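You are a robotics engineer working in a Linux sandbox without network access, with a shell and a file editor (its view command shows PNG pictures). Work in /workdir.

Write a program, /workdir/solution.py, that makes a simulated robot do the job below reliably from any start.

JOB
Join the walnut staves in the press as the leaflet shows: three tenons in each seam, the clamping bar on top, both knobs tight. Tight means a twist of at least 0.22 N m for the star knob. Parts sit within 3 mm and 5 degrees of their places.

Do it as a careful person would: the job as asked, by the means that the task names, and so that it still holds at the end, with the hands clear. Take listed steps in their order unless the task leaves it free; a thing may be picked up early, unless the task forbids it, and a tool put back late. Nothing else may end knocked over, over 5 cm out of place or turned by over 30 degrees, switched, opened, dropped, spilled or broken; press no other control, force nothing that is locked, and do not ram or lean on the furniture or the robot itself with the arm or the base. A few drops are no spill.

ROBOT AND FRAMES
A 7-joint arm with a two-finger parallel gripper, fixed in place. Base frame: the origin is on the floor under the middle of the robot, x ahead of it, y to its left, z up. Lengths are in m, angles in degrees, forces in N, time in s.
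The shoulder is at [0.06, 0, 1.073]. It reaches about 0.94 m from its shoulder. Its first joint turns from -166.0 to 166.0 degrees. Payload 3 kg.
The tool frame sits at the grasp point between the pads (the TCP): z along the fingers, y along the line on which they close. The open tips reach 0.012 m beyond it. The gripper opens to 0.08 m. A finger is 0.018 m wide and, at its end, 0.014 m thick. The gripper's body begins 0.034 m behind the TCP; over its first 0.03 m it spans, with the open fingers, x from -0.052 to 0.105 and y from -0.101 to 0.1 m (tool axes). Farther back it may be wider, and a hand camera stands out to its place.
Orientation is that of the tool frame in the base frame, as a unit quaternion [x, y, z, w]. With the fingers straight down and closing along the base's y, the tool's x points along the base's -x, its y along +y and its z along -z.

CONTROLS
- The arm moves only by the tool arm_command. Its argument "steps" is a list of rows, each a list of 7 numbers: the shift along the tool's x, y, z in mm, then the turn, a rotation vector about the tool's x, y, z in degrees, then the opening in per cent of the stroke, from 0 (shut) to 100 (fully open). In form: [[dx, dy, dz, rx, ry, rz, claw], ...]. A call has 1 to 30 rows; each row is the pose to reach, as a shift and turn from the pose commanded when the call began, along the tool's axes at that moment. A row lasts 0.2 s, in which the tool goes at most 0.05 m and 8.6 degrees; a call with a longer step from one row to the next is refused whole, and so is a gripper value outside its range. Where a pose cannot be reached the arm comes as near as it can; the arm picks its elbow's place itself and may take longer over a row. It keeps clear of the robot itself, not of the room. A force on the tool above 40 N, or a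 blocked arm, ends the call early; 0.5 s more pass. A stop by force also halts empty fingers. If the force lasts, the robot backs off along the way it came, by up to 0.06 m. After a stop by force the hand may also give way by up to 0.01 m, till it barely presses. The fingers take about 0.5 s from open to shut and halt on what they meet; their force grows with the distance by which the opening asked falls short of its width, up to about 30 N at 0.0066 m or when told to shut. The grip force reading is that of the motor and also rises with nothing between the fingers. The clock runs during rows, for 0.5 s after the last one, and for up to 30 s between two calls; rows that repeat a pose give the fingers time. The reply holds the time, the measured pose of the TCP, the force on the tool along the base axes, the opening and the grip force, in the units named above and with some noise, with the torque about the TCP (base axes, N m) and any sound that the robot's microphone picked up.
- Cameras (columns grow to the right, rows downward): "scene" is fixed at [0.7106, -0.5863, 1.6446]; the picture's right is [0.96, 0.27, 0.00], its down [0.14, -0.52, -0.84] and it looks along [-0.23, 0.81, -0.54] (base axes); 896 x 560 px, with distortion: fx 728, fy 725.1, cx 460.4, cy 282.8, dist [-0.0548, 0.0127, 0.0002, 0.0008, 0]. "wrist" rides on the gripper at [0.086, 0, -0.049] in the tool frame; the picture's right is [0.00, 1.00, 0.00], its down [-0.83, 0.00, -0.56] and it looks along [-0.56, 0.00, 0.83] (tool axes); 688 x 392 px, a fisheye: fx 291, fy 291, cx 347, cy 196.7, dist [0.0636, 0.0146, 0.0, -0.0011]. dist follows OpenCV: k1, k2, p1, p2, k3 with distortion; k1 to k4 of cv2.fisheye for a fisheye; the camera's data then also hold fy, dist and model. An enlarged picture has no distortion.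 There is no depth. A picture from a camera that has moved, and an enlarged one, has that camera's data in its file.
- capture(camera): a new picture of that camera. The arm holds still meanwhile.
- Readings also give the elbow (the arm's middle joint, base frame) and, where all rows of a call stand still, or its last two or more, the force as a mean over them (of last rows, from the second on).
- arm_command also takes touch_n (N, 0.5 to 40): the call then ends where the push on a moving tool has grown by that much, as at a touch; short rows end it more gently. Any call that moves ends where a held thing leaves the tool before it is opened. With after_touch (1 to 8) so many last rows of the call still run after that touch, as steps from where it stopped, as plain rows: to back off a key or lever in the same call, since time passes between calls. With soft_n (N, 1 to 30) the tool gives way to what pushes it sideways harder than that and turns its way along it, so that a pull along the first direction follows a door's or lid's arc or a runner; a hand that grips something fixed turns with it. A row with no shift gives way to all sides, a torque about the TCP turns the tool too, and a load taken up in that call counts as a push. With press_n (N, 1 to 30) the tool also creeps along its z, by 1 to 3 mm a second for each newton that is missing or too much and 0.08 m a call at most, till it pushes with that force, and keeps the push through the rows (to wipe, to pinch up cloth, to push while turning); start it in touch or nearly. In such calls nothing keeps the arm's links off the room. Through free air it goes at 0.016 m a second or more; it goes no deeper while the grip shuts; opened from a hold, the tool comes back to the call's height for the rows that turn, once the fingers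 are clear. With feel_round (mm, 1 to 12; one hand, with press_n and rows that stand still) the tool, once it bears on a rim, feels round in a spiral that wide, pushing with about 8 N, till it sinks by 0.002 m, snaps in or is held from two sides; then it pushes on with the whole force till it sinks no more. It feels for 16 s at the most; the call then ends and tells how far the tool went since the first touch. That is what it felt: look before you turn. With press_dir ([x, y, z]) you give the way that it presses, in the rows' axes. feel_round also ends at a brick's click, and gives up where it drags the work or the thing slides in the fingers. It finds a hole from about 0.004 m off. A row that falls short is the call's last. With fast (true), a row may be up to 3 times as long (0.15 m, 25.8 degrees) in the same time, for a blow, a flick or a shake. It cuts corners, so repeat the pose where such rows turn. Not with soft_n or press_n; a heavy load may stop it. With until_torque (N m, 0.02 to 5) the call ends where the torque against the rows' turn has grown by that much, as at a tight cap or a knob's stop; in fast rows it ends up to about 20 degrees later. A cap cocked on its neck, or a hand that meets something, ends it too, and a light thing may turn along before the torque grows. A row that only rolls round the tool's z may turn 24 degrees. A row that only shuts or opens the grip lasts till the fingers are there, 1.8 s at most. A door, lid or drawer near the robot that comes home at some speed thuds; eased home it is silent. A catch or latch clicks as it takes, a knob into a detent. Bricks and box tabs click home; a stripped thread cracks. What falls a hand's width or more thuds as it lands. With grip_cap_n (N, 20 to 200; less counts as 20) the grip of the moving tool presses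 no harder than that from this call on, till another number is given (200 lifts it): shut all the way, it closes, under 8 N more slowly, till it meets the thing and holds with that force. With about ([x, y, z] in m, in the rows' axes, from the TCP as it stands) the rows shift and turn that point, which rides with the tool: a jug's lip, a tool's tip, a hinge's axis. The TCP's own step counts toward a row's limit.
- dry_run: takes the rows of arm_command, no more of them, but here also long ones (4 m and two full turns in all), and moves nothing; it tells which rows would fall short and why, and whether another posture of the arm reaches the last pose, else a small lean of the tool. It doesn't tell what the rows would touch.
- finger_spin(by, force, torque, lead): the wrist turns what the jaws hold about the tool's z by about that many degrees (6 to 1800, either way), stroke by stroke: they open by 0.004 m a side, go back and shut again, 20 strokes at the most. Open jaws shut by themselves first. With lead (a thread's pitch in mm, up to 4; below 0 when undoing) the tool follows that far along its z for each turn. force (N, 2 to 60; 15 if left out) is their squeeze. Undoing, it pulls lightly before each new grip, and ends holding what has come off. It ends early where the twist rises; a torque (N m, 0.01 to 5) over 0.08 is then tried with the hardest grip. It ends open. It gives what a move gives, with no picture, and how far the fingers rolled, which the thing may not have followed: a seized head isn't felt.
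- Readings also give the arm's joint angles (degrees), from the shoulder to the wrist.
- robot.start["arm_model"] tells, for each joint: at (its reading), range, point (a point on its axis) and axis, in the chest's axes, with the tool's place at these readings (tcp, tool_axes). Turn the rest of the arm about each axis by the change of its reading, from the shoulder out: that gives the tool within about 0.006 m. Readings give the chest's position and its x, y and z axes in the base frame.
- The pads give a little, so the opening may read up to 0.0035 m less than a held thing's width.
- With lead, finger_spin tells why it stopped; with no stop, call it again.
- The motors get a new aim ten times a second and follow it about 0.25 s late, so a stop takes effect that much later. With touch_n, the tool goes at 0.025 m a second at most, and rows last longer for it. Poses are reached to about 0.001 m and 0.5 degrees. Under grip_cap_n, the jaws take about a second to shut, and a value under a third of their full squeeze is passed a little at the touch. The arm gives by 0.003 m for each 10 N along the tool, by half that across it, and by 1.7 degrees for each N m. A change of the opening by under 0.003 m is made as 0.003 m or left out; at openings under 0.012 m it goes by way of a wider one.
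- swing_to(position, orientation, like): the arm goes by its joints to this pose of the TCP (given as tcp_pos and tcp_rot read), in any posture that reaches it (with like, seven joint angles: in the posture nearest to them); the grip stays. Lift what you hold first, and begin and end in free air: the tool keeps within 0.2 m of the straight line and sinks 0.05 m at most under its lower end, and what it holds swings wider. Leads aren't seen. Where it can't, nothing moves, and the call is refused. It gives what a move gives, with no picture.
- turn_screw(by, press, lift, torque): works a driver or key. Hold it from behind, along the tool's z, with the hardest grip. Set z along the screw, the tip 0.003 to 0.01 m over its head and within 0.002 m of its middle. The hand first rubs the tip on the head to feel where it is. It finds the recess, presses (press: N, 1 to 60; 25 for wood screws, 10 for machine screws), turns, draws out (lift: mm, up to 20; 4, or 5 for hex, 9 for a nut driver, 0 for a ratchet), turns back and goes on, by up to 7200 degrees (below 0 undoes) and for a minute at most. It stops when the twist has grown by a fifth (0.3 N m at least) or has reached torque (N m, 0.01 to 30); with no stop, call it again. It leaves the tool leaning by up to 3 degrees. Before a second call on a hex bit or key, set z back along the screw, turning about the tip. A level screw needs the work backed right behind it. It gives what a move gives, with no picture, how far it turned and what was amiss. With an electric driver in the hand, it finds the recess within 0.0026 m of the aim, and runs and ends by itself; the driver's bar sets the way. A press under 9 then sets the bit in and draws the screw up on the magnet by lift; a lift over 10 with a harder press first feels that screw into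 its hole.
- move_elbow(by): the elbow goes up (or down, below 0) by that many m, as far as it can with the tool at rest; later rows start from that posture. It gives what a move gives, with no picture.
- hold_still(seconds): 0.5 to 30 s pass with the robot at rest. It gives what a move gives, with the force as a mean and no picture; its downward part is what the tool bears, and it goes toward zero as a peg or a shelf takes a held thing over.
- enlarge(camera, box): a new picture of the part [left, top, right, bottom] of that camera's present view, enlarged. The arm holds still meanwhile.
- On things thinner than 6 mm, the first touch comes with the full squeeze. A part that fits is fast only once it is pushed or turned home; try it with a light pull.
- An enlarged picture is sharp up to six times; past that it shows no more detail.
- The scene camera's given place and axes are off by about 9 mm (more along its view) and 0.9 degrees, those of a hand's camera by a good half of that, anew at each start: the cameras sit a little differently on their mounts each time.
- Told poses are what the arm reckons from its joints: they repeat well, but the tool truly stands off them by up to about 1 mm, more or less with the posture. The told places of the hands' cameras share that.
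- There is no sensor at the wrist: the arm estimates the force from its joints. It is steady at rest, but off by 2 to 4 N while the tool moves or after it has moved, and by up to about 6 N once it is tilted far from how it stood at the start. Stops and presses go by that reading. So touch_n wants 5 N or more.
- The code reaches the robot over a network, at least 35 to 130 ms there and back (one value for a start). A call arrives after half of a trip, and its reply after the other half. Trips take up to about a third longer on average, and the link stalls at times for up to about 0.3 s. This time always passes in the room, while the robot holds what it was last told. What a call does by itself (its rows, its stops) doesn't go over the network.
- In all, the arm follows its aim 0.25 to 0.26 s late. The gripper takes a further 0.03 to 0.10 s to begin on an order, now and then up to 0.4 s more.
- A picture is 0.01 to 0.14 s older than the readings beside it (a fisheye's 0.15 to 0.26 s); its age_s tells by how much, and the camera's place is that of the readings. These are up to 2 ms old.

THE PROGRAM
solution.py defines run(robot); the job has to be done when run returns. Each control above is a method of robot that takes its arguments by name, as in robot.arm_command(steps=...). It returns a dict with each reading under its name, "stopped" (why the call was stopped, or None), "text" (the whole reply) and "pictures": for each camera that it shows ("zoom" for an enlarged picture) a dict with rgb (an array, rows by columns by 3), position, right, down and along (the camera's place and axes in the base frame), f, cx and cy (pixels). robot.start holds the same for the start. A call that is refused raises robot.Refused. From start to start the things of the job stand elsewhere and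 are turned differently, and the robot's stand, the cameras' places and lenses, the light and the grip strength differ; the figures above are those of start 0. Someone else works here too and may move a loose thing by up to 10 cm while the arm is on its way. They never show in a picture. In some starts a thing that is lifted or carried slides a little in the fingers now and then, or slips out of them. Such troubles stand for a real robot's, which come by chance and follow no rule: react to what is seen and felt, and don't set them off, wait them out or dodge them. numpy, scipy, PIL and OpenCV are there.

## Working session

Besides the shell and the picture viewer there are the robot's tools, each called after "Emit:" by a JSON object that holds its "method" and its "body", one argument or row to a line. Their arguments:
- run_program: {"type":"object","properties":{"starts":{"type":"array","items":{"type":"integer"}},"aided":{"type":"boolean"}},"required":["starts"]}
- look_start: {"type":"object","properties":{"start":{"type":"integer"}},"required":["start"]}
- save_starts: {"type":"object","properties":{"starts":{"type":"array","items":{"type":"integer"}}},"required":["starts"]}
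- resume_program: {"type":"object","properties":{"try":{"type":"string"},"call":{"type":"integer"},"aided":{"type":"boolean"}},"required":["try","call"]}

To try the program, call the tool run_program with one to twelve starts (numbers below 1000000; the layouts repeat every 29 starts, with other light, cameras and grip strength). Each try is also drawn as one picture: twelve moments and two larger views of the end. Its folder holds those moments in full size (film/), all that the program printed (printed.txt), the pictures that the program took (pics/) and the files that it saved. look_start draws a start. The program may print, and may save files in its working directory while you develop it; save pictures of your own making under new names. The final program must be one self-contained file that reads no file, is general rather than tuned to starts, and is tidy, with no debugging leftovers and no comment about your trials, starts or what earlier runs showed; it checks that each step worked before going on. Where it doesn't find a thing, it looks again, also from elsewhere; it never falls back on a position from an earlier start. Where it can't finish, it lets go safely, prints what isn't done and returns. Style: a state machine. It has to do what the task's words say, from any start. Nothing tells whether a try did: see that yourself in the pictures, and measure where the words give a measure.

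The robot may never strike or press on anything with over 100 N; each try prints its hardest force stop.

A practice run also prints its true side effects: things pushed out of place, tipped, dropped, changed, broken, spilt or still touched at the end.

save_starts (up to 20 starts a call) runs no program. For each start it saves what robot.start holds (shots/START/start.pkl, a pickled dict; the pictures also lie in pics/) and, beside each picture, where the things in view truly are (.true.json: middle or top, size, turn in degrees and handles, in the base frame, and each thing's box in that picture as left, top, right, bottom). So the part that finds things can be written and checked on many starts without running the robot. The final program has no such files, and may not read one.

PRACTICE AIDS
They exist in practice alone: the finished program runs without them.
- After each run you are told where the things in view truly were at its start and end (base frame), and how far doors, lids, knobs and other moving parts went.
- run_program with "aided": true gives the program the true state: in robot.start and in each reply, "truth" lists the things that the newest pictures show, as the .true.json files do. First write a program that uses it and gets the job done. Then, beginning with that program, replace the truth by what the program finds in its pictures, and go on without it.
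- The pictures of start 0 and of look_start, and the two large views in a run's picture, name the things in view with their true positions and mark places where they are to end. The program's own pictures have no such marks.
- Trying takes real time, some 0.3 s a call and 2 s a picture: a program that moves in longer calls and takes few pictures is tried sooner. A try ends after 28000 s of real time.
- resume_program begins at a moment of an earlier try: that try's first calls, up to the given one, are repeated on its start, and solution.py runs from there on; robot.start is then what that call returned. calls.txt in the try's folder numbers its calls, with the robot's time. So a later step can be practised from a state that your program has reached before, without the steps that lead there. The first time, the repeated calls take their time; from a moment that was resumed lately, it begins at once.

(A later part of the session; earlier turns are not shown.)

```bash
cd /workdir && cat src/45_room.py src/55_find.py && cat dev/snap.py && grep -n "def resting" -A14 src/*.py
```

```text
# ---------------------------------------------------------------- keeping clear

HAND_MARGIN, LIMB_MARGIN = 3 * MM, 8 * MM
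SWIVELS = (0.0, 25.0, -25.0, 50.0, -50.0, 70.0, -70.0)


class Blocks:
    """Boxes at any angle, made from pairs of a pose and boxes (low, high) in its frame."""

    def __init__(self, placed):
        self.centre = np.vstack([apply(pose, boxes.mean(axis=1)) for pose, boxes in placed])
        self.half = np.vstack([(boxes[:, 1] - boxes[:, 0]) / 2 for _, boxes in placed])
        self.axes = np.vstack([np.tile(pose[:3, :3], (len(boxes), 1, 1)) for pose, boxes in placed])

    def gaps_to_points(self, points):
        """For each point, the distance to the nearest box."""
        local = np.einsum("mki,nmk->nmi", self.axes, points[:, None] - self.centre)
        return np.linalg.norm(np.maximum(np.abs(local) - self.half, 0), axis=2).min(axis=1)

    def gaps_to_boxes(self, pose, boxes):
        """For each box in the pose's frame, the gap to the nearest box along the best separating axis."""
        mine, theirs = (boxes[:, 1] - boxes[:, 0])[:, None] / 2, self.half
        turned = pose[:3, :3].T @ self.axes
        size = np.abs(turned)
        apart = apply(inverse(pose), self.centre) - boxes.mean(axis=1)[:, None]
        my_faces = np.abs(apart) - mine - np.einsum("mij,mj->mi", size, theirs)
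        their_faces = np.abs(np.einsum("nmi,mij->nmj", apart, turned)) - theirs - np.einsum("ni,mij->nmj", mine[:, 0], size)
        one, two = [1, 2, 0], [2, 0, 1]
        edges = (np.abs(apart[..., two, None] * turned[:, one] - apart[..., one, None] * turned[:, two])
                 - mine[..., one, None] * size[:, two] - mine[..., two, None] * size[:, one]
                 - theirs[:, None, one] * size[..., two] - theirs[:, None, two] * size[..., one])
        length = np.sqrt(np.maximum(1 - turned ** 2, 0))
        edges = np.where(length > 0.05, edges / np.maximum(length, 0.05), -1.0)
        return np.maximum(np.maximum(my_faces, their_faces).max(axis=2), edges.max(axis=(2, 3))).min(axis=1)


class Room:
    """Tells whether the arm, with what it holds, keeps clear of some bodies, by a share of the usual margins.

    Leeway lets the joints come nearer to their stops, so that a plan stays feasible while it is carried out.
    """

    def __init__(self, chain, bodies, margins=1.0, leeway=0.0):
        self.chain, self.leeway = chain, leeway
        self.hand_margin, self.limb_margin = margins * HAND_MARGIN, margins * LIMB_MARGIN
        self.blocks = Blocks([(body.pose, body.shape.bulk) for body in bodies])

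    def joints(self, tool, swivel):
        return self.chain.solve(tool, swivel, self.leeway)

    def hand_gap(self, tool, opening):
        """The room that is left round the hand; the fingers need less of it than its body."""
        gaps = self.blocks.gaps_to_boxes(tool, np.vstack([hand_blocks(opening), HAND_EXTRAS]))
        return min(gaps[1:-len(HAND_EXTRAS)].min(), min(gaps[0], *gaps[-len(HAND_EXTRAS):]) - self.hand_margin)

    def body_gap(self, pose, shape):
        return self.blocks.gaps_to_boxes(pose, shape.bulk).min()

    def limb_gap(self, joints):
        """The room that is left round the wrist and the forearm; negative for a pose out of reach, which has no joints."""
        if joints is None:
            return -1.0
        balls = self.chain.limbs(joints)
        return (self.blocks.gaps_to_points(balls[:, :3]) - balls[:, 3]).min() - self.limb_margin

    def fits_hand(self, tool, opening, load, gap):
        return self.hand_gap(tool, opening) >= gap and (load is None or self.body_gap(tool @ load.pose, load.shape) >= gap)

    def fits_posture(self, joints, opening, load, gap):
        return self.fits_hand(self.chain.place(joints)[0], opening, load, gap) and self.limb_gap(joints) >= gap

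    def swivel_for(self, tools, opening, load=None, gap=0.5 * MM, swivels=SWIVELS):
        """A swivel with which all the tool poses are in reach and leave the gap (one, or one for each); else None."""
        tests = list(zip(tools, np.broadcast_to(gap, len(tools))))
        if all(self.fits_hand(tool, opening, load, gap) for tool, gap in tests):
            for swivel in swivels:
                if all(self.limb_gap(self.joints(tool, swivel)) >= min(gap, 5 * MM) for tool, gap in tests):
                    return swivel
        return None

    def admits(self, tools, opening, load=None, gap=0.5 * MM, swivel=0.0):
        return self.swivel_for(tools, opening, load, gap, (swivel,)) is not None
# ---------------------------------------------------------------- finding things on the bench


def ramp(value, zero, one):
    return np.clip((value - zero) / (one - zero), 0, 1)


def tints(view):
    """Red against green and green against blue, as logarithms, and the brightness against the greater part of the view."""
    light = np.log(cv2.GaussianBlur(view.rgb, (0, 0), 0.8).astype(np.float32) + 4)
    return light[..., :2] - light[..., 1:], light[..., 1] - np.percentile(light[::4, ::4, 1], 65)


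def prevailing_grey(views):
    """The tint of the bench top, which takes up most of these views."""
    tint = np.vstack([tints(view)[0][(view.rgb.min(axis=2) > 30) & (view.rgb.max(axis=2) < 245)][::7] for view in views])
    grey = np.array([0.02, 0.05], np.float32)
    for width in (0.2, 0.1, 0.06):
        near = np.abs(tint - grey).max(axis=1) < width
        grey = np.median(tint[near], axis=0) if near.any() else grey
    return grey


def maple(red, yellow, _):
    return ramp(yellow, 0.06, 0.13) * ramp(red / np.maximum(yellow, 0.01), 0.85, 0.6) * ramp(red, -0.06, -0.02)


def walnut(red, yellow, _):
    return ramp(red, 0.05, 0.11) * ramp(red / np.maximum(yellow, 0.01), 0.55, 0.8) * ramp(red, 0.5, 0.38)


def beech(red, yellow, light):
    return (ramp(red + 0.1 * ramp(light, 0, 1), 0.15, 0.2) * ramp(red, 0.38, 0.32) * ramp(yellow - red, 0.04, 0.08)
            * ramp(light, -0.95, -0.65))


def orange(red, yellow, _):
    return ramp(red, 0.28, 0.42) * ramp(yellow, 0.1, 0.2)


def colour_image(view, material):
    """How much each pixel of a view looks like a material, from 0 to 1."""
    if material not in view.images:
        tint, light = tints(view)
        view.images[material] = material(*np.moveaxis(tint - view.mount.grey, 2, 0), light).astype(np.float32)
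    return view.images[material]


def patches(view, material, known):
    """The outlines of the patches of a material's colour that none of the known bodies explains, the largest first."""
    mask = np.uint8(colour_image(view, material) > 0.5)
    for body in known:
        for low, high in body.shape.bulk:
            pixels = view.pixels(box_points(body.pose @ shift(*(low + high) / 2), (high - low) / 2 + 2 * MM))
            pixels = pixels[view.lens.inside(pixels, -5000)]
            if len(pixels):
                cv2.fillConvexPoly(mask, cv2.convexHull(np.int32(pixels)), 0)
    mask = cv2.morphologyEx(mask, cv2.MORPH_OPEN, np.ones((5, 5), np.uint8))
    outlines = cv2.findContours(mask, cv2.RETR_EXTERNAL, cv2.CHAIN_APPROX_NONE)[0]
    return [outline[:, 0] for outline in sorted(outlines, key=cv2.contourArea, reverse=True)]


class Plan:
    """A map, seen from above, of where something of one material may stand between two heights."""

    def __init__(self, views, material, frame, half, heights, cell=2 * MM):
        self.cell, self.frame, self.half = cell, at_height(frame, max(heights)), np.array(half, float)
        x, y = np.meshgrid(*(np.arange(-extent, extent, cell) for extent in half))
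        self.points = apply(self.frame, np.stack([x, y, 0 * x], axis=-1))
        total, count = np.zeros(x.shape, np.float32), np.zeros(x.shape, np.float32)
        for view in views:
            seen = view.sees(self.points[::3, ::3].reshape(-1, 3)).reshape(x[::3, ::3].shape)
            seen = cv2.resize(seen.astype(np.float32), x.shape[::-1]) > 0.9
            colour = colour_image(view, material)
            levels = [sample(colour, view.pixels(self.points + (height - max(heights)) * UP)) for height in heights]
            total += seen * (levels[-1] + 2 * np.min(levels, axis=0)) / 3
            count += seen
        self.share = total / np.maximum(count, 1)

    def blank(self, body):
        """Takes the place of a known body off the map."""
        low, high = body.shape.bulk[0, :, :2]
        local = apply(inverse(body.pose), self.points)[..., :2]
        if lean_of(body.pose) < 10:
            self.share[np.all((local > low) & (local < high), axis=-1)] = 0

    def rectangles(self, length, width, count, period=180.0, least=0.25):
        """The poses at which a rectangle is best filled with the colour and least surrounded by it."""
        reach = int((math.hypot(length, width) / 2 + 0.015) / self.cell)
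        x, y = np.meshgrid(*[np.arange(-reach, reach + 1) * self.cell] * 2)
        best, best_yaw = np.full(self.share.shape, -1, np.float32), np.zeros(self.share.shape)
        for yaw in np.arange(0, period, math.degrees(0.018 / length)):
            cos, sin = math.cos(math.radians(yaw)), math.sin(math.radians(yaw))
            beyond_end, beyond_side = np.abs(cos * x + sin * y) - length / 2, np.abs(cos * y - sin * x) - width / 2
            inside = np.maximum(beyond_end, beyond_side) < 0
            sides = (beyond_end < 0) & (np.abs(beyond_side - 0.007) < 0.004)
            ends = (beyond_side < 0) & (np.abs(beyond_end - 0.008) < 0.005)
            kernel = inside / inside.sum() - 0.45 * sides / sides.sum() - 0.15 * ends / ends.sum()
            merit = cv2.filter2D(self.share, -1, kernel.astype(np.float32), borderType=cv2.BORDER_CONSTANT)
            best, best_yaw = np.maximum(best, merit), np.where(merit > best, yaw, best_yaw)
        peaks = np.argwhere((best >= cv2.dilate(best, np.ones((9, 9), np.uint8))) & (best > least))
        peaks = sorted(peaks, key=lambda peak: -best[tuple(peak)])[:count]
        return [self.frame @ upright(*(peak[::-1] * self.cell - self.half), 0, best_yaw[tuple(peak)]) for peak in peaks]


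"""offline: load a snapshot of a run"""
import sys,os,pickle,glob
sys.path.insert(0,'/workdir/dev')
from dbg import *
KINDS={k.name:k for k in vars(sol).values() if isinstance(k,Kind)}
class Un(pickle.Unpickler):
    def persistent_load(s,i): return None if i=='robot' else KINDS[i[1:]] if i[0]=='K' else KINDS[i[1:]].shape
def snap(run,name): return Un(open(glob.glob(f'/workdir/runs/{run}/snap/{name}*')[0],'rb')).load()[0]
def calls(run): return pickle.load(open(f'/workdir/runs/{run}/rec.pkl','rb'))[1]
def show(run,a,b):
    C=calls(run)
    for i in range(a-1,b):
        n,kw,c=C[i]
        print(i+1,n,{k:(v if k!='steps' else (len(v),np.round(v[-1],1))) for k,v in kw.items() if k not in('orientation','press_dir')},*([c.get('tcp_pos'),c.get('joint angles'),c.get('force'),(c.get('stopped') or '')[:60]] if isinstance(c,dict) else [c]))
src/60_bench.py:54:def resting(kind, pose):
src/60_bench.py-55-    """A part's pose, raised or lowered till it touches the bench."""
src/60_bench.py-56-    return raised(pose, TABLE - apply(pose, kind.shape.point)[:, 2].min())
src/60_bench.py-57-
src/60_bench.py-58-
src/60_bench.py-59-def right_way_up(kind, pose):
src/60_bench.py-60-    """Of two poses that are the same for a reversible part, the more upright one."""
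src/60_bench.py-61-    return pose @ kind.turned_over if kind in REVERSIBLE and lean_of(pose) > 90 else pose
src/60_bench.py-62-
src/60_bench.py-63-
src/60_bench.py-64-def obstacle(pose, boxes):
src/60_bench.py-65-    """A body that is only kept clear of."""
src/60_bench.py-66-    shape = Shape()
src/60_bench.py-67-    shape.bulk = np.array(boxes)
src/60_bench.py-68-    return Body(shape, pose)
--
src/70_plan.py:256:    def resting_places(self, errand, near, room):
src/70_plan.py-257-        """Poses on the bench in which the held part can be let go: by the best stance, the handiest and the nearest."""
src/70_plan.py-258-        part, opening, hold = errand.part, errand.grip.width + 0.014, inverse(errand.part.pose)
src/70_plan.py-259-        for _, stance, settled in stances_for(part.kind, hold, opening):
src/70_plan.py-260-            places = self.free_places(Part(part.kind, near @ part.pose), stance)
src/70_plan.py-261-            for limit, (place, _) in itertools.product((1.3, 6, None), places):
src/70_plan.py-262-                turned = [place @ turn(z=yaw) for yaw in range(0, 360, 60 if part.kind is KNOB else 180)]
src/70_plan.py-263-                for place in sorted(turned, key=lambda place: abs(self.chain.roll(place @ stance @ hold) + 45)):
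src/70_plan.py-264-                    if (room.admits([place @ stance @ hold], opening, gap=-0.5 * MM)
src/70_plan.py-265-                            and (limit is None or self.is_handy(part, place @ settled, limit))):
src/70_plan.py-266-                        yield place @ stance
src/70_plan.py-267-
src/70_plan.py-268-    def route(self, arm, goal, swivel=0.0):
src/70_plan.py-269-        """The lowest route to a goal in free air, or None. A hand that is nearer level than upright goes by the joints."""
src/70_plan.py-270-        room, load = Room(self.chain, self.bench.obstacles(), leeway=LEEWAY), self.bench.held
```

```bash
cd /workdir && for r in 7 8 10 11 12; do echo == $r; W=170 dev/lg 029_start$r 0 9999 'DROP|fallen|errand (turn|drag|None)|deliver turn|ends|true_up' | head -22; done; W=170 dev/lg 029_start6 0 9999 '40 N|force on the tool (rose|above|was)' | head
```

```text
== 7
[146 319s] DROP tenon [300.6 -171.2 137.9 16.6 -13.5 5.3] 1
[178 370s] fallen tenon [332.5 -206.9 -14.3] (array([349.2, -216.9, -14.7, 82.1, 44.2, 48.1]), 90, (0.93))
[178 370s] errand drag tenon TipG at [349.2 -216.9 -14.7 82.1 44.2 48.1] lean90 o1 slant0 l0 sw0 m0.3 cost7.0 -> [366.5 -206.9 -14.7 82.1 44.2 48.1]
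[213 431s] fallen tenon [349.8 -196.1 -15.4] (array([366.5, -206 , -12.8, 76.8, 51.4, 38.8]), 90, (0.91))
[394 841s] DROP tenon [387.9 -134.2 145 -1.6 25 5.8] 1
[427 898s] fallen tenon [247.8 -132.9 -15.1] (array([268.8, -131 , -14 , 70.7, 73.6, 80.7]), 91, (0.95))
[444 943s] errand None
[471 992s] fallen tenon [349.9 -195.7 -14.8] (array([366.6, -206.2, -14.1, -51.5, 91.7, -91.7]), 90, (0.81))
[495 1042s] fallen tenon [245.8 -134.3 -15.3] (array([229 , -137 , -14.4, 73.6, -62.1, -62.1]), 90, (0.94))
[495 1042s] errand turn tenon Edge at [366.6 -206.2 -14.1 -51.5 91.7 -91.7] lean90 o-0 slant23 l0 sw0 m1.0 cost1.0 -> False
[503 1062s] deliver turn [280.5 -156.2 29.1 0 0 58.6] lean 0 slant 66 sw 0.0 joints miny 0
[528 1102s] errand turn tenon Edge at [229 -137 -14.4 73.6 -62.1 -62.1] lean90 o-0 slant0 l0 sw0 m1.0 cost0.0 -> False
== 8
[174 378s] DROP tenon [406.9 -134.1 137.1 0.6 38.9 171.8] 1
[209 437s] fallen tenon [94.1 -136.3 6.3] None
[217 455s] fallen tenon [407.3 -187 -15.1] (array([413 , -170.9, -14.8, 25.7, 113.1, 112.9]), 90, (0.84))
[217 455s] errand turn tenon Edge at [413 -170.9 -14.8 25.7 113.1 112.9] lean90 o0 slant23 l0 sw50 m1.0 cost1.0 -> False
[232 484s] deliver turn [400.2 -171.1 -10.6 127.3 127.3 0] lean 180 slant 67 sw 0.0 joints miny 0
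[442 908s] DROP tenon [163.9 -135 180.7 38 -0.8 174.3] 1
[477 965s] fallen tenon [213.4 -105.3 -14.4] (array([234 , -100.4, -13.7, -82.5, 50.6, -59.9]), 91, (0.89))
[495 1015s] errand None
[526 1069s] fallen tenon [213.5 -105.5 -15.9] (array([196.2, -114.6, -14.6, 77.3, -54.9, -54.8]), 90, (0.85))
[526 1069s] errand turn tenon Edge at [196.2 -114.6 -14.6 77.3 -54.9 -54.8] lean90 o0 slant32 l0 sw0 m1.0 cost0.0 -> False
== 10
[104 229s] DROP tenon [194.8 -133 136.4 -22.4 -17.7 -102.4] 1
[137 284s] fallen tenon [213.6 -172.5 -14.9] (array([224.1, -190 , -13.6, -29.4, 110.5, -110.5]), 90, (0.94))
[312 668s] DROP tenon [365.9 -120.7 137.9 17.3 28.2 163.1] 1
[344 725s] fallen tenon [117 -137.2 5.9] None
[352 748s] fallen tenon [293.3 10.1 -15.6] (array([292.9, 26.4, -14.6, 2.3, 126.3, 126.2]), 90, (0.99))
[411 871s] errand turn tenon Edge at [224.1 -190 -13.6 -29.4 110.5 -110.5] lean90 o-0 slant23 l0 sw0 m1.0 cost1.0 -> False
[418 885s] deliver turn [266.4 -143.9 28.9 0 0 30.5] lean 0 slant 67 sw 0.0 joints miny 0
[444 925s] errand drag tenon TipG at [292.9 26.4 -14.6 2.3 126.3 126.2] lean90 o0 slant0 l0 sw25 m0.3 cost7.0 -> [273.6 31.6 -14.6 2.3 126.3 126.2]
[489 1003s] fallen tenon [273.6 12.7 -13.8] (array([273.6, 31.3, -14 , -6.7, -125.3, -126]), 90, (0.93))
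[505 1040s] errand drag tenon TipG at [273.6 31.3 -14 -6.7 -125.3 -126] lean90 o-4 slant12 l0 sw0 m0.3 cost7.8 -> [278.8 50.6 -14 -6.7 -125.3 -126]
[509 1052s] errand turn tenon Edge at [273.5 31.4 -13.9 2 126.4 126.4] lean90 o-0 slant32 l0 sw-70 m1.0 cost1.0 -> False
== 11
[212 467s] DROP tenon [331.4 -134.5 137.9 2.6 -36.1 -170.7] 1
[248 525s] fallen tenon [313.4 -93.3 -14.5] (array([296.2, -107.7, -15.2, 84.2, -37.4, -37.6]), 90, (0.93))
[248 525s] errand turn tenon Edge at [296.2 -107.7 -15.2 84.2 -37.4 -37.6] lean90 o-0 slant23 l0 sw25 m1.0 cost1.0 -> False
[260 551s] deliver turn [329.3 -96.5 28.5 0.1 0 131.6] lean 0 slant 67 sw 0.0 joints miny 0
[447 907s] DROP tenon [306.1 -135.5 137.9 38.2 -1.9 173.4] 1
[482 966s] fallen tenon [300.3 -168.9 -16.4] (array([312.2, -154.2, -14.9, 36.3, 105.5, 105.5]), 90, (1.0))
[482 966s] errand turn tenon Edge at [312.2 -154.2 -14.9 36.3 105.5 105.5] lean90 o0 slant23 l0 sw-25 m1.0 cost1.0 -> False
[493 992s] deliver turn [318.3 -136.6 -11.5 -170.3 58.4 0.2] lean 180 slant 67 sw 0.0 joints miny 0
[591 1164s] ends [0.6 0.9 223.4 -0.2 0 0]
== 12
[165 324s] DROP tenon [82.3 -135.9 137.5 20 0.3 1.8] 1
[199 380s] fallen tenon [110.6 -92.8 -14.3] (array([130.2, -88.4, -14.3, 62.8, 80.2, 85.9]), 89, (0.94))
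[199 380s] errand drag tenon TipG at [130.2 -88.4 -14.3 62.8 80.2 85.9] lean89 o-3 slant15 l0 sw0 m0.3 cost8.0 -> [14.3 -119.5 -14.3 62.8 80.2 85.9]
[237 446s] fallen tenon [100.4 -94.2 -14.8] (array([117 , -90.8, -14.2, 62.2, 80.2, 85.8]), 89, (0.94))
[237 446s] errand drag tenon TipG at [117 -90.8 -14.2 62.2 80.2 85.8] lean89 o-3 slant15 l0 sw0 m0.3 cost8.0 -> [39.7 -111.5 -14.2 62.2 80.2 85.8]
[270 510s] fallen tenon [32.7 -111.9 -14.9] (array([53.1, -107.1, -14.4, 64.8, 80.3, 85.5]), 90, (0.98))
[270 510s] errand drag tenon TipG at [53.1 -107.1 -14.4 64.8 80.3 85.5] lean90 o-3 slant15 l0 sw0 m0.3 cost8.0 -> [13.1 -107.1 -14.4 64.8 80.3 85.5]
[303 571s] fallen tenon [11.6 -114.2 -13.8] (array([30.5, -109.3, -14.3, 60.3, 81.6, 81.7]), 90, (0.95))
[303 571s] errand turn tenon Edge at [30.5 -109.3 -14.3 60.3 81.6 81.7] lean90 o0 slant23 l0 sw-50 m1.0 cost1.0 -> False
[315 598s] deliver turn [-8 -126.1 -10.9 -145.1 106.5 -0.1] lean 180 slant 67 sw 0.0 joints miny 0
[441 834s] DROP tenon [363.3 -121.7 137 1.1 -24.7 6.1] 1
[474 889s] fallen tenon [378 -176.2 -15] (array([395.6, -173.7, -14.5, -77.7, 58.9, -66.4]), 90, (0.94))
[579 1121s] errand None
[609 1168s] fallen tenon [376.9 -176.5 -13.7] (array([395.7, -174.2, -15 , -73.6, 62 , -62]), 90, (0.88))
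[609 1168s] errand turn tenon Edge at [395.7 -174.2 -15 -73.6 62 -62] lean90 o-0 slant20 l0 sw0 m1.0 cost1.0 -> False
[557 1121s] stop: stopped in row 17: the force on the tool passed its limit at 40 N (the readings are from after the stop); the commanded pose is now the measured one hea
```

```bash
cd /workdir && W=220 dev/lg 029_start12 545 580; echo; grep -n "40 N" runs/029_start6/log.txt | cut -c1-300; grep -n "limit" runs/029_start6/calls.txt | cut -c1-200 | head -3; tail -8 runs/029_start6/log.txt | cut -c1-200
```

```text
[547 1051s] confirm True [407 -48.6 35.7 0.3 0 6.4] 0.96
[547 1051s] grasp
[548 1055s] touch [0.1 -0.5 -0.5 0.1 -0.2 0.3] F [0.4, -1.8, 0.3] w 0.0218
[549 1056s] lift
[550 1058s] check_load
[551 1058s] load True [-0.61 0.32 -1.79 -0.89 0.31 0.3] [0.96 72] w 0.0076
[551 1058s] carry
[551 1058s] deliver seat [-100 0 187.2 0 0 0] lean 0 slant 1 sw 0.0 miny -135.0
[555 1069s] aim
[556 1069s] load True [-0.42 0.25 -1.62 -0.49 0.37 -0.04] [1 70] w 0.0076
[556 1069s] seat
[558 1074s] stop: stopped in row 7: the force on the tool changed by as much as was asked; the commanded pose now lies on the row's line, as far along as the tool got heard: None F [-0.3, -1.4, 0.4] w 0.0076 at [-100.1 -
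[558 1074s] touch [0 -0.6 -22.5 0.1 0 0] F [-0.3, -1.4, 0.4] w 0.0076
[559 1077s] press {'rows': 12} [-0.2 1.6 0.1 0.4 0.3 0] F [-1.9, -1.8, 15.0] w 0.0076
[561 1081s] check_seat
[562 1081s] built [-100.4 1 187.7 0 0.2 0] True 0.99
[562 1081s] choose
[562 1081s] errand seat tenon Face at [401.6 -1.3 36 0.4 0 5.3] lean0 o0 slant0 l0 sw0 m1.0 cost0.0 -> [0 0 187.2 0 0 0]
[562 1081s] approach
[567 1096s] confirm True [402 -0.8 36 0.3 0 6.3] 0.92
[567 1096s] grasp
[568 1100s] touch [0 0.1 -0.2 -0.1 -0.2 -0.2] F [0.9, -0.3, 0.1] w 0.0216
[569 1101s] lift
[570 1103s] check_load
[571 1103s] load True [-0.77 0.16 -1.78 0.46 0.29 0.14] [0.97 70] w 0.0076
[571 1103s] carry
[571 1103s] deliver seat [0 0 187.2 0 0 0] lean 0 slant 1 sw 0.0 miny -135.0
[573 1112s] aim
[574 1112s] load True [-0.75 0.13 -1.73 0.4 0.22 0.37] [1 70] w 0.0076
[574 1112s] seat
[576 1118s] stop: stopped in row 11: the force on the tool changed by as much as was asked; the commanded pose now lies on the row's line, as far along as the tool got heard: None F [-0.8, -2.0, 1.6] w 0.0076 at [-0.2 0.
[576 1118s] touch [-0.4 -0.2 -3.5 0.2 0.1 -0.2] F [-0.8, -2.0, 1.6] w 0.0076
[578 1121s] check_seat
[579 1121s] built [-0.5 0.7 188.1 0.1 0.1 0.1] True 0.99
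[579 1121s] choose
[579 1121s] errand None
[579 1121s] TROUBLE choose no tenon is within the hand's reach
[579 1121s] recover

390:[557 1121s]       stop: stopped in row 17: the force on the tool passed its limit at 40 N (the readings are from after the stop); the commanded pose is now the measured one heard: None F [0.1, -0.1, 1.1] w 0.035 at [ 220.2 -168.4   -5.8]
[572 1152s] recover
[573 1157s]     touch [ 0.   0.3 -0.3  0.   0.   0. ] F [0.5, -0.1, 1.0] w 0.0204
[573 1157s] check_load
[574 1157s]     load True [ 0.04 -3.26 -1.58 -0.7   0.15 -2.02] [ 0.98 90.  ] w 0.0204
[574 1157s] carry
[574 1157s] TROUBLE carry there is no place for the tenon
[574 1157s] recover
[575 1161s]     touch [-0.6 -0.4  0.1  0.   0.   0. ] F [-1.0, -1.0, 0.7] w 0.0204
```

```bash
cd /workdir && cat src/60_bench.py
```

```text
# ---------------------------------------------------------------- the bench and what is on it


class Kind:
    """A sort of part: its shape, size, colour, and the turn about its upright after which it looks the same."""

    def __init__(self, name, shape, size, material, period=180.0):
        self.name, self.shape, self.material, self.period = name, shape, material, period
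        self.length, self.width, self.height = size
        self.is_long = self.length > 4 * self.width
        self.centre = shift(z=-self.height / 2)
        self.turned_over = self.centre @ turn(y=180) @ inverse(self.centre)


STAVE_SIZE = (STAVE_LENGTH, STAVE_THICKNESS, STAVE_HEIGHT)
FIRST_STAVE = Kind("first outer stave", stave_shape(above=True, below=False), STAVE_SIZE, walnut)
INNER_STAVE = Kind("inner stave", stave_shape(above=True, below=True), STAVE_SIZE, walnut)
LAST_STAVE = Kind("last outer stave", stave_shape(above=False, below=True), STAVE_SIZE, walnut)
MORTISED_STAVE = Kind("stave with mortises", FIRST_STAVE.shape, STAVE_SIZE, walnut)
TENON = Kind("tenon", tenon_shape(), (TENON_WIDTH, TENON_THICKNESS, TENON_LENGTH), beech)
BAR = Kind("bar", bar_shape(), (BAR_LENGTH, BAR_WIDTH, BAR_HEIGHT), maple)
KNOB = Kind("knob", knob_shape(), (34 * MM, 34 * MM, KNOB_HEIGHT), orange, 60.0)
RACK = Kind("rack", rack_shape(), (RACK_LENGTH, RACK_WIDTH, RACK_HEIGHT), maple)
STAVES = (FIRST_STAVE, INNER_STAVE, LAST_STAVE, MORTISED_STAVE)
PLAIN = (LAST_STAVE, BAR)
REVERSIBLE = (INNER_STAVE, TENON, BAR)

# The bench and its surroundings in the press's frame, whose y points away from the robot.
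BENCH_LOW, BENCH_HIGH = np.array([-0.6, -0.25]), np.array([0.6, 0.385])
SURROUNDINGS = np.array([((-1.5, -0.27, -0.5), (0.62, 0.6, -PRESS_HEIGHT)),    # the top
                         ((-1.5, -0.27, -0.5), (-0.68, 0.6, 0.05)),            # things on the next bench
                         ((-1.5, 0.35, -0.5), (1.5, 0.6, 1.5)),                # the wall and the window
                         ((0.65, -0.03, -0.5), (1.2, 0.6, 1.0))])              # the extractor
LEAFLET_LINE = shift(0, 0.165, -PRESS_HEIGHT) @ turn(x=LEAFLET_RISE)


class Part(Body):
    """A part of some kind. One that has fallen may lie in any way, and keeps the views in which it was found."""

    def __init__(self, kind, pose, sightings=()):
        super().__init__(kind.shape, pose)
        self.kind, self.sightings = kind, sightings

    def become(self, kind):
        self.kind, self.shape = kind, kind.shape

    def middle(self):
        return self.pose @ self.kind.centre

    def outline(self, margin=0.0):
        return box_points(self.middle(), np.array([self.kind.length, self.kind.width, self.kind.height]) / 2 + margin)


def resting(kind, pose):
    """A part's pose, raised or lowered till it touches the bench."""
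    return raised(pose, TABLE - apply(pose, kind.shape.point)[:, 2].min())


def right_way_up(kind, pose):
    """Of two poses that are the same for a reversible part, the more upright one."""
    return pose @ kind.turned_over if kind in REVERSIBLE and lean_of(pose) > 90 else pose


def obstacle(pose, boxes):
    """A body that is only kept clear of."""
    shape = Shape()
    shape.bulk = np.array(boxes)
    return Body(shape, pose)


STANDING = (20 * MM, 20 * MM, 0.4 * MM, 0.08, 0.08, 10.0)
IN_HAND = (5 * MM, 0.5 * MM, 3 * MM, 1.0, 2.0, 1.0)
GOOD_FIT, SURE_FIT = 0.55, 0.68
SPOT_HEIGHT = 5 * MM


def fit_standing(part, views, others, doubt=4 * MM, tolerance=0.6 * MM):
    """Fits a part that stands on a level surface to the views; tells how well it then agrees with them."""
    turning = min(math.degrees(doubt / part.shape.radius), part.kind.period / 4)
    search(part, views, (doubt, doubt, 0, 0, 0, turning), others)
    if part.kind.is_long:
        refine({part: (part.pose.copy(), STANDING)}, views, others, reaches=(2 * MM,))
        search(part, views, (3 * doubt, 0, 0, 0, 0, 0), others)
    refine({part: (part.pose.copy(), STANDING)}, views, others)
    return quality_of(part, views, others, tolerance)


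def fit_freely(part, views, others):
    """Fits a part that may lie in any way to the views. One that nearly lies on a face does so, if they allow it."""
    turning = math.degrees(1 * MM / part.shape.radius)
    search(part, views, (1 * MM,) * 3 + (turning,) * 3, others)
    refine({part: (part.pose.copy(), (3 * MM,) * 3 + (5.0,) * 3)}, views, others)
    axis = max(np.vstack([part.pose.T[:3, :3], -part.pose.T[:3, :3]]), key=lambda axis: axis[2])
    if axis[2] > 0.95:
        middle = shift(*part.middle()[:3, 3])
        level = Part(part.kind, middle @ turn(*np.degrees(np.cross(axis, UP))) @ inverse(middle) @ part.pose)
        refine({level: (level.pose.copy(), in_own_axes((3 * MM,) * 3 + (0.08, 0.08, 5.0), level.pose))}, views, others)
        if quality_of(level, views, others) > quality_of(part, views, others) - 0.05:
            part.pose = level.pose


def fit_in_hand(part, view):
    """Fits a held part, which may have slid between the pads, to a view; tells whether that has worked.

    Where the view shows neither an end nor a mortise of a long part, the grip is taken to be where it was along it.
    """
    before, trials = part.pose, []
    rocking = 7.0 if part.kind is KNOB else 0.3
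    for slide in itertools.product((0, 6, -6, 12, -12), (0, 4, 8, -4), (0, 8, -8, 16, -16, 24, -24)):
        part.pose = shift(slide[0] * MM, 0, slide[1] * MM) @ turn(y=slide[2]) @ before
        search(part, [view], in_own_axes((2 * MM, 0.3 * MM, 1.5 * MM, rocking, 2.5, rocking), part.pose))
        refine({part: (part.pose.copy(), in_own_axes(IN_HAND, part.pose))}, [view])
        if part.kind.is_long and agreement(part, [view], tags=["end", "mortise"])[1] < 8:
            part.pose = part.pose @ shift(inverse(part.pose)[0, 3] - inverse(before)[0, 3])
        trials.append((evidence(part, view) - 0.03 * np.linalg.norm((part.pose - before)[:3, 3]) / MM, part.pose))
    part.pose = max(trials, key=lambda trial: trial[0])[1]
    if agreement(part, [view])[0] > 0.75:
        return True
    part.pose = before
    return False


def quality_of(part, views, others, tolerance=0.6 * MM):
    """How well the views confirm a part's pose, from 0 to 1. Its ends have to be confirmed as well."""
    share, count = agreement(part, views, others, tolerance=tolerance)
    end_share, end_count = agreement(part, views, others, ["end"], 1.5 * tolerance)
    return min(share * min(1.0, count / (0.15 * len(part.shape.point))), end_share + 0.2 if end_count > 3 else 1.0)


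def colour_share(part, views, others):
    """How much of what the views show at a part's place has the colour of its material."""
    size = np.array([part.kind.length, part.kind.width, part.kind.height])
    points = np.vstack([box_points(part.middle(), size * inset) for inset in (0.2, 0.35)])
    shares = np.concatenate([sample(colour_image(view, part.kind.material), view.pixels(points[None]))[0, view.sees(points, others)]
                             for view in views])
    return shares.mean() if len(shares) else 0.0


def find_parts(kind, count, views, frame, half, known):
    """Up to count parts of a kind that stand on the bench within half of the frame, the clearest first."""
    top = TABLE + kind.height
    plan = Plan(views, kind.material, frame, half, (top - 0.5 * kind.height, top))
    for body in known:
        plan.blank(body)
    found = []
    for _ in range(count):
        trials = []
        for pose in plan.rectangles(kind.length, kind.width, 4, kind.period):
            part = Part(kind, pose)
            quality = fit_standing(part, views, [*known, *found], tolerance=1 * MM)
            trials.append((1.0 if kind is KNOB else quality, part))
            if trials[-1][0] > 0.85:
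                break
        quality, part = max(trials, key=lambda trial: trial[0], default=(0, None))
        if quality < (SURE_FIT if kind.is_long else GOOD_FIT):
            break
        found.append(part)
        plan.blank(part)
    return found


def silhouette(kind, view, spot, known):
    """The outline pixels of what has a kind of part's colour near a spot."""
    reach = (kind.shape.radius + 0.015) * view.scale(spot)
    near = [outline for outline in patches(view, kind.material, known)
            if np.linalg.norm(outline.mean(axis=0) - view.pixels(spot)) < reach]
    return [pixel for outline in near if cv2.contourArea(outline) > 0.2 * cv2.contourArea(near[0]) for pixel in outline]


def poses_by_silhouette(kind, spot, views, known):
    """Poses at which a part near a spot would have the silhouettes that the views show in its colour."""
    ways, points = circle(1.0, 16).T, apply(inverse(kind.centre), kind.shape.point[::2])
    outlines = [silhouette(kind, view, spot, known) for view in views]
    if not all(outlines):
        return
    extents = [(np.array(outline) @ ways).max(axis=0) for outline in outlines]
    scales = [view.scale(spot) * MM for view in views]

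    def misfit(twist, start):
        placed = apply(start @ from_twist(twist), points)
        return np.concatenate([((view.pixels(placed) @ ways).max(axis=0) - extent) / scale
                               for view, extent, scale in zip(views, extents, scales)])

    for tilt in ((0, 0), (45, 0), (90, 0), (0, 45), (0, 90), *([(135, 0), (180, 0)] if kind is KNOB else [])):
        starts = [upright(*spot, yaw) @ turn(*tilt) for yaw in range(0, 360, 30)]
        fits = [least_squares(misfit, np.zeros(6), x_scale=[MM] * 3 + [3] * 3, loss="soft_l1", max_nfev=20, args=[start])
                for start in starts]
        start, fit = min(zip(starts, fits), key=lambda pair: pair[1].cost)
        yield start @ from_twist(fit.x) @ inverse(kind.centre)


def poses_at_rest(kind, spot, views, others):
    """Poses at which a small part that rests on a face, on the level at a spot, matches the edges in the views."""
    level = spot[2] - SPOT_HEIGHT if spot[2] > TABLE + 2 * SPOT_HEIGHT else TABLE
    for tilt, yaw in itertools.product((0, 180 if kind is KNOB else 90), np.arange(0, kind.period, 15)):
        part = Part(kind, raised(resting(kind, upright(*spot, yaw) @ turn(x=tilt) @ inverse(kind.centre)), level - TABLE))
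        for size in (1.0, 0.3):
            search(part, views, size * in_own_axes((6 * MM, 6 * MM, 0.7 * MM, 0, 0, 7.0), part.pose), others)
        yield part.pose


def find_fallen(kind, spot, views, known, others):
    """A part of a kind that lies in any way near a spot, or None."""
    poses = list(poses_by_silhouette(kind, spot, views, known))
    if not kind.is_long:
        poses += poses_at_rest(kind, spot, views, others)
    if kind not in REVERSIBLE:
        poses += [pose @ kind.turned_over for pose in poses]
    parts = [Part(kind, right_way_up(kind, pose), views) for pose in poses]
    for part in parts:
        fit_freely(part, views, others)
    parts = [part for part in parts if quality_of(part, views, others) > SURE_FIT and colour_share(part, views, others) > 0.5]
    return max(parts, key=lambda part: quality_of(part, views, others, 0.3 * MM), default=None)


def brightness(view, points):
    return sample(view.contrast_image(0.7), view.pixels(points))[..., 0]


def mortise_darkness(stave, views, others):
    """How much darker than the wood a stave's top is at the places of mortises (as a logarithm)."""
    places = MORTISE_PITCH * np.arange(-1, 2)[:, None] + np.array([0, 4, -4, 25, -25]) * MM
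    points = apply(stave.pose, places[..., None] * [1, 0, 0])
    steps = []
    for view in views:
        light = brightness(view, points)
        seen = view.sees(points.reshape(-1, 3) + 1 * MM * UP, others).reshape(places.shape).all(axis=1)
        steps += list((light[:, 3:].mean(axis=1) - light[:, :3].mean(axis=1))[seen])
    return float(np.median(steps)) if steps else math.nan


def tick_points(stave, lower):
    """Sample points across the places of a stave's six upper or lower chalk ticks: tick, height, offset."""
    side, place, height, offset = np.meshgrid((1, -1), (-1, 0, 1), np.linspace(3, 10, 8), np.linspace(-4, 4, 41), indexing="ij")
    points = np.stack([place * MORTISE_PITCH + offset * MM, side * STAVE_THICKNESS / 2,
                       height * MM - STAVE_HEIGHT if lower else -height * MM], axis=-1)
    return apply(stave.pose, points.reshape(6, 8, 41, 3))


def tick_ratios(stave, view, others):
    """For each upper chalk tick that the view shows clearly, how the tick below it compares."""
    ratios = []
    for pair in zip(tick_points(stave, False), tick_points(stave, True)):
        if all(view.sees(points[::7, ::20].reshape(-1, 3), [stave, *others]).all() for points in pair):
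            profiles = [brightness(view, points).mean(axis=0) for points in pair]
            upper, lower = (np.max(profile[12:29] - (profile[4:21] + profile[20:37]) / 2) for profile in profiles)
            if upper > 0.05:
                ratios.append(lower / upper)
    return ratios


def job_steps():
    """The parts in the leaflet's order, each with its place in the press's frame."""
    steps = []
    for level, kind in enumerate((FIRST_STAVE, INNER_STAVE, INNER_STAVE, LAST_STAVE), 1):
        top = level * STAVE_HEIGHT
        steps.append((kind, shift(z=top)))
        if kind is not LAST_STAVE:
            steps += [(TENON, shift(place * MORTISE_PITCH, 0, top + TENON_OUT)) for place in (-1, 0, 1)]
    steps.append((BAR, shift(z=top + BAR_HEIGHT)))
    return steps + [(KNOB, shift(end * ROD_PLACE, 0, ROD_HEIGHT + KNOB_HEIGHT - KNOB_CATCH)) for end in (-1, 1)]


KNOB_CATCH = 7.5 * MM
STEPS = job_steps()
BAR_STEP = len(STEPS) - 3


class Bench:
    """What is known of the things on the bench: the loose parts, the built ones in their order, and doubtful places."""

    def __init__(self, press, shoulder):
        self.press = press
        self.leaflet = None
        self.back = obstacle(press.pose @ LEAFLET_LINE, [((-0.6, 0, -0.12), (0.6, LEAFLET_HEIGHT, 0.015))])
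        self.surroundings = obstacle(press.pose, SURROUNDINGS)
        self.robot = obstacle(shift(*shoulder), [((-0.2, -0.13, -0.6), (0.11, 0.13, 0.12))])
        self.rack = self.held = None
        self.loose, self.built, self.shunned = [], [], []

    def things(self, *without):
        things = [self.press, self.leaflet, self.rack, *self.loose, *self.built]
        return [thing for thing in things if thing is not None and thing not in without]

    def obstacles(self, *without):
        """All that the arm has to keep clear of; while the leaflet is not found, it may be anywhere along the back."""
        fixed = [self.surroundings, self.robot, *self.shunned] + ([] if self.leaflet else [self.back])
        return [thing for thing in fixed if thing not in without] + self.things(*without)

    def in_view(self, *without):
        """All that may hide something from a camera."""
        return self.things(*without) + [part for part in [self.held] if part not in (None, *without)]

    def lookalikes(self, kind):
        """The known things that have a kind of part's colour, or pictures of it."""
        alike = [thing for thing in self.things(self.press, self.leaflet) if thing.kind.material is kind.material]
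        return alike + [self.leaflet or self.back] + ([self.press] if kind.material is maple else [])

    def missing(self):
        """The parts that are still needed, and neither on the bench nor in the hand."""
        needed = collections.Counter(kind for kind, _ in STEPS[len(self.built):])
        return needed - collections.Counter(part.kind for part in (*self.loose, self.held) if part)

    def sort_outer_staves(self, views):
        """An outer stave that stands upside down has been taken for the other one."""
        for seen, kind in itertools.permutations((FIRST_STAVE, LAST_STAVE)):
            staves = [part for part in self.loose if part.kind is seen]
            if self.missing()[kind] and len(staves) > len(self.turns().get(seen, ())):
                self.forget(staves[-1])
                self.loose.append(Part(kind, staves[-1].pose @ kind.turned_over, views))

    def in_rack(self, part):
        return (part.kind is TENON and self.rack is not None and lean_of(part.pose) < 10
                and min(np.linalg.norm((self.rack.pose @ slot - part.pose)[:3, 3]) for slot in RACK_SLOTS) < 0.012)

    def is_inside_press(self, point):
        return Blocks([(self.press.pose, self.press.shape.solids)]).gaps_to_points(point[None])[0] == 0

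    def has_dropped_home(self, part):
        """Whether a fallen part is the one that is due and sits in its seat. A knob has yet to take its thread."""
        kind, place = STEPS[len(self.built)]
        pose = inverse(place) @ self.local(part.pose)
        return part.kind is kind is not KNOB and np.linalg.norm(pose[:3, 3]) < 2.5 * MM and abs(pose[0, 0]) * pose[2, 2] > 0.99

    def forget(self, part):
        """Strikes off a thing that is not where it was, but keeps clear of its place. The rack goes with its tenons."""
        gone = [other for other in self.loose if other is part or part is self.rack and self.in_rack(other)]
        self.loose = [other for other in self.loose if other not in gone]
        self.shunned.append(part)
        if part is self.rack:
            self.rack = None

    def take(self, part, tool):
        self.loose.remove(part)
        self.held, part.held, part.pose, part.sightings = part, True, inverse(tool) @ part.pose, ()

    def put(self, tool, among):
        """The held part comes to stand where it is, among the loose or the built parts: upright, if it nearly is so."""
        part, pose = self.held, right_way_up(self.held.kind, tool @ self.held.pose)
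        if lean_of(pose) < 45:
            pose = upright(*pose[:3, 3], yaw_of(pose))
        self.held, part.held, part.pose = None, False, pose if among is self.built else resting(part.kind, pose)
        among.append(part)

    def local(self, pose):
        return inverse(self.press.pose) @ pose

    def support(self):
        """The newest stave, with the place that it should have."""
        staves = [(part, place) for part, (kind, place) in zip(self.built, STEPS) if kind in STAVES]
        return staves[-1] if staves else (self.press, np.eye(4))

    def turns(self):
        """The steps that are still to do, by the kind of part that they take."""
        turns = {}
        for step in range(len(self.built), len(STEPS)):
            turns.setdefault(STEPS[step][0], []).append(step)
        return turns

    def foreseen(self, step, *without):
        """The obstacles that there will be when a step is due."""
        turns = self.turns()
        gone = [part for part in self.loose if turns.get(part.kind, [step])[-1] < step]
        coming = [Part(kind, self.press.pose @ place) for kind, place in STEPS[len(self.built):step]]
        return self.obstacles(*gone, *without) + coming

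    def on_top(self, points, margin=0.0):
        """Whether all the points lie over the bench top, that far from its edges."""
        points = apply(inverse(self.press.pose), points)[..., :2]
        return bool(np.all((points > BENCH_LOW + margin) & (points < BENCH_HIGH - margin)))
```

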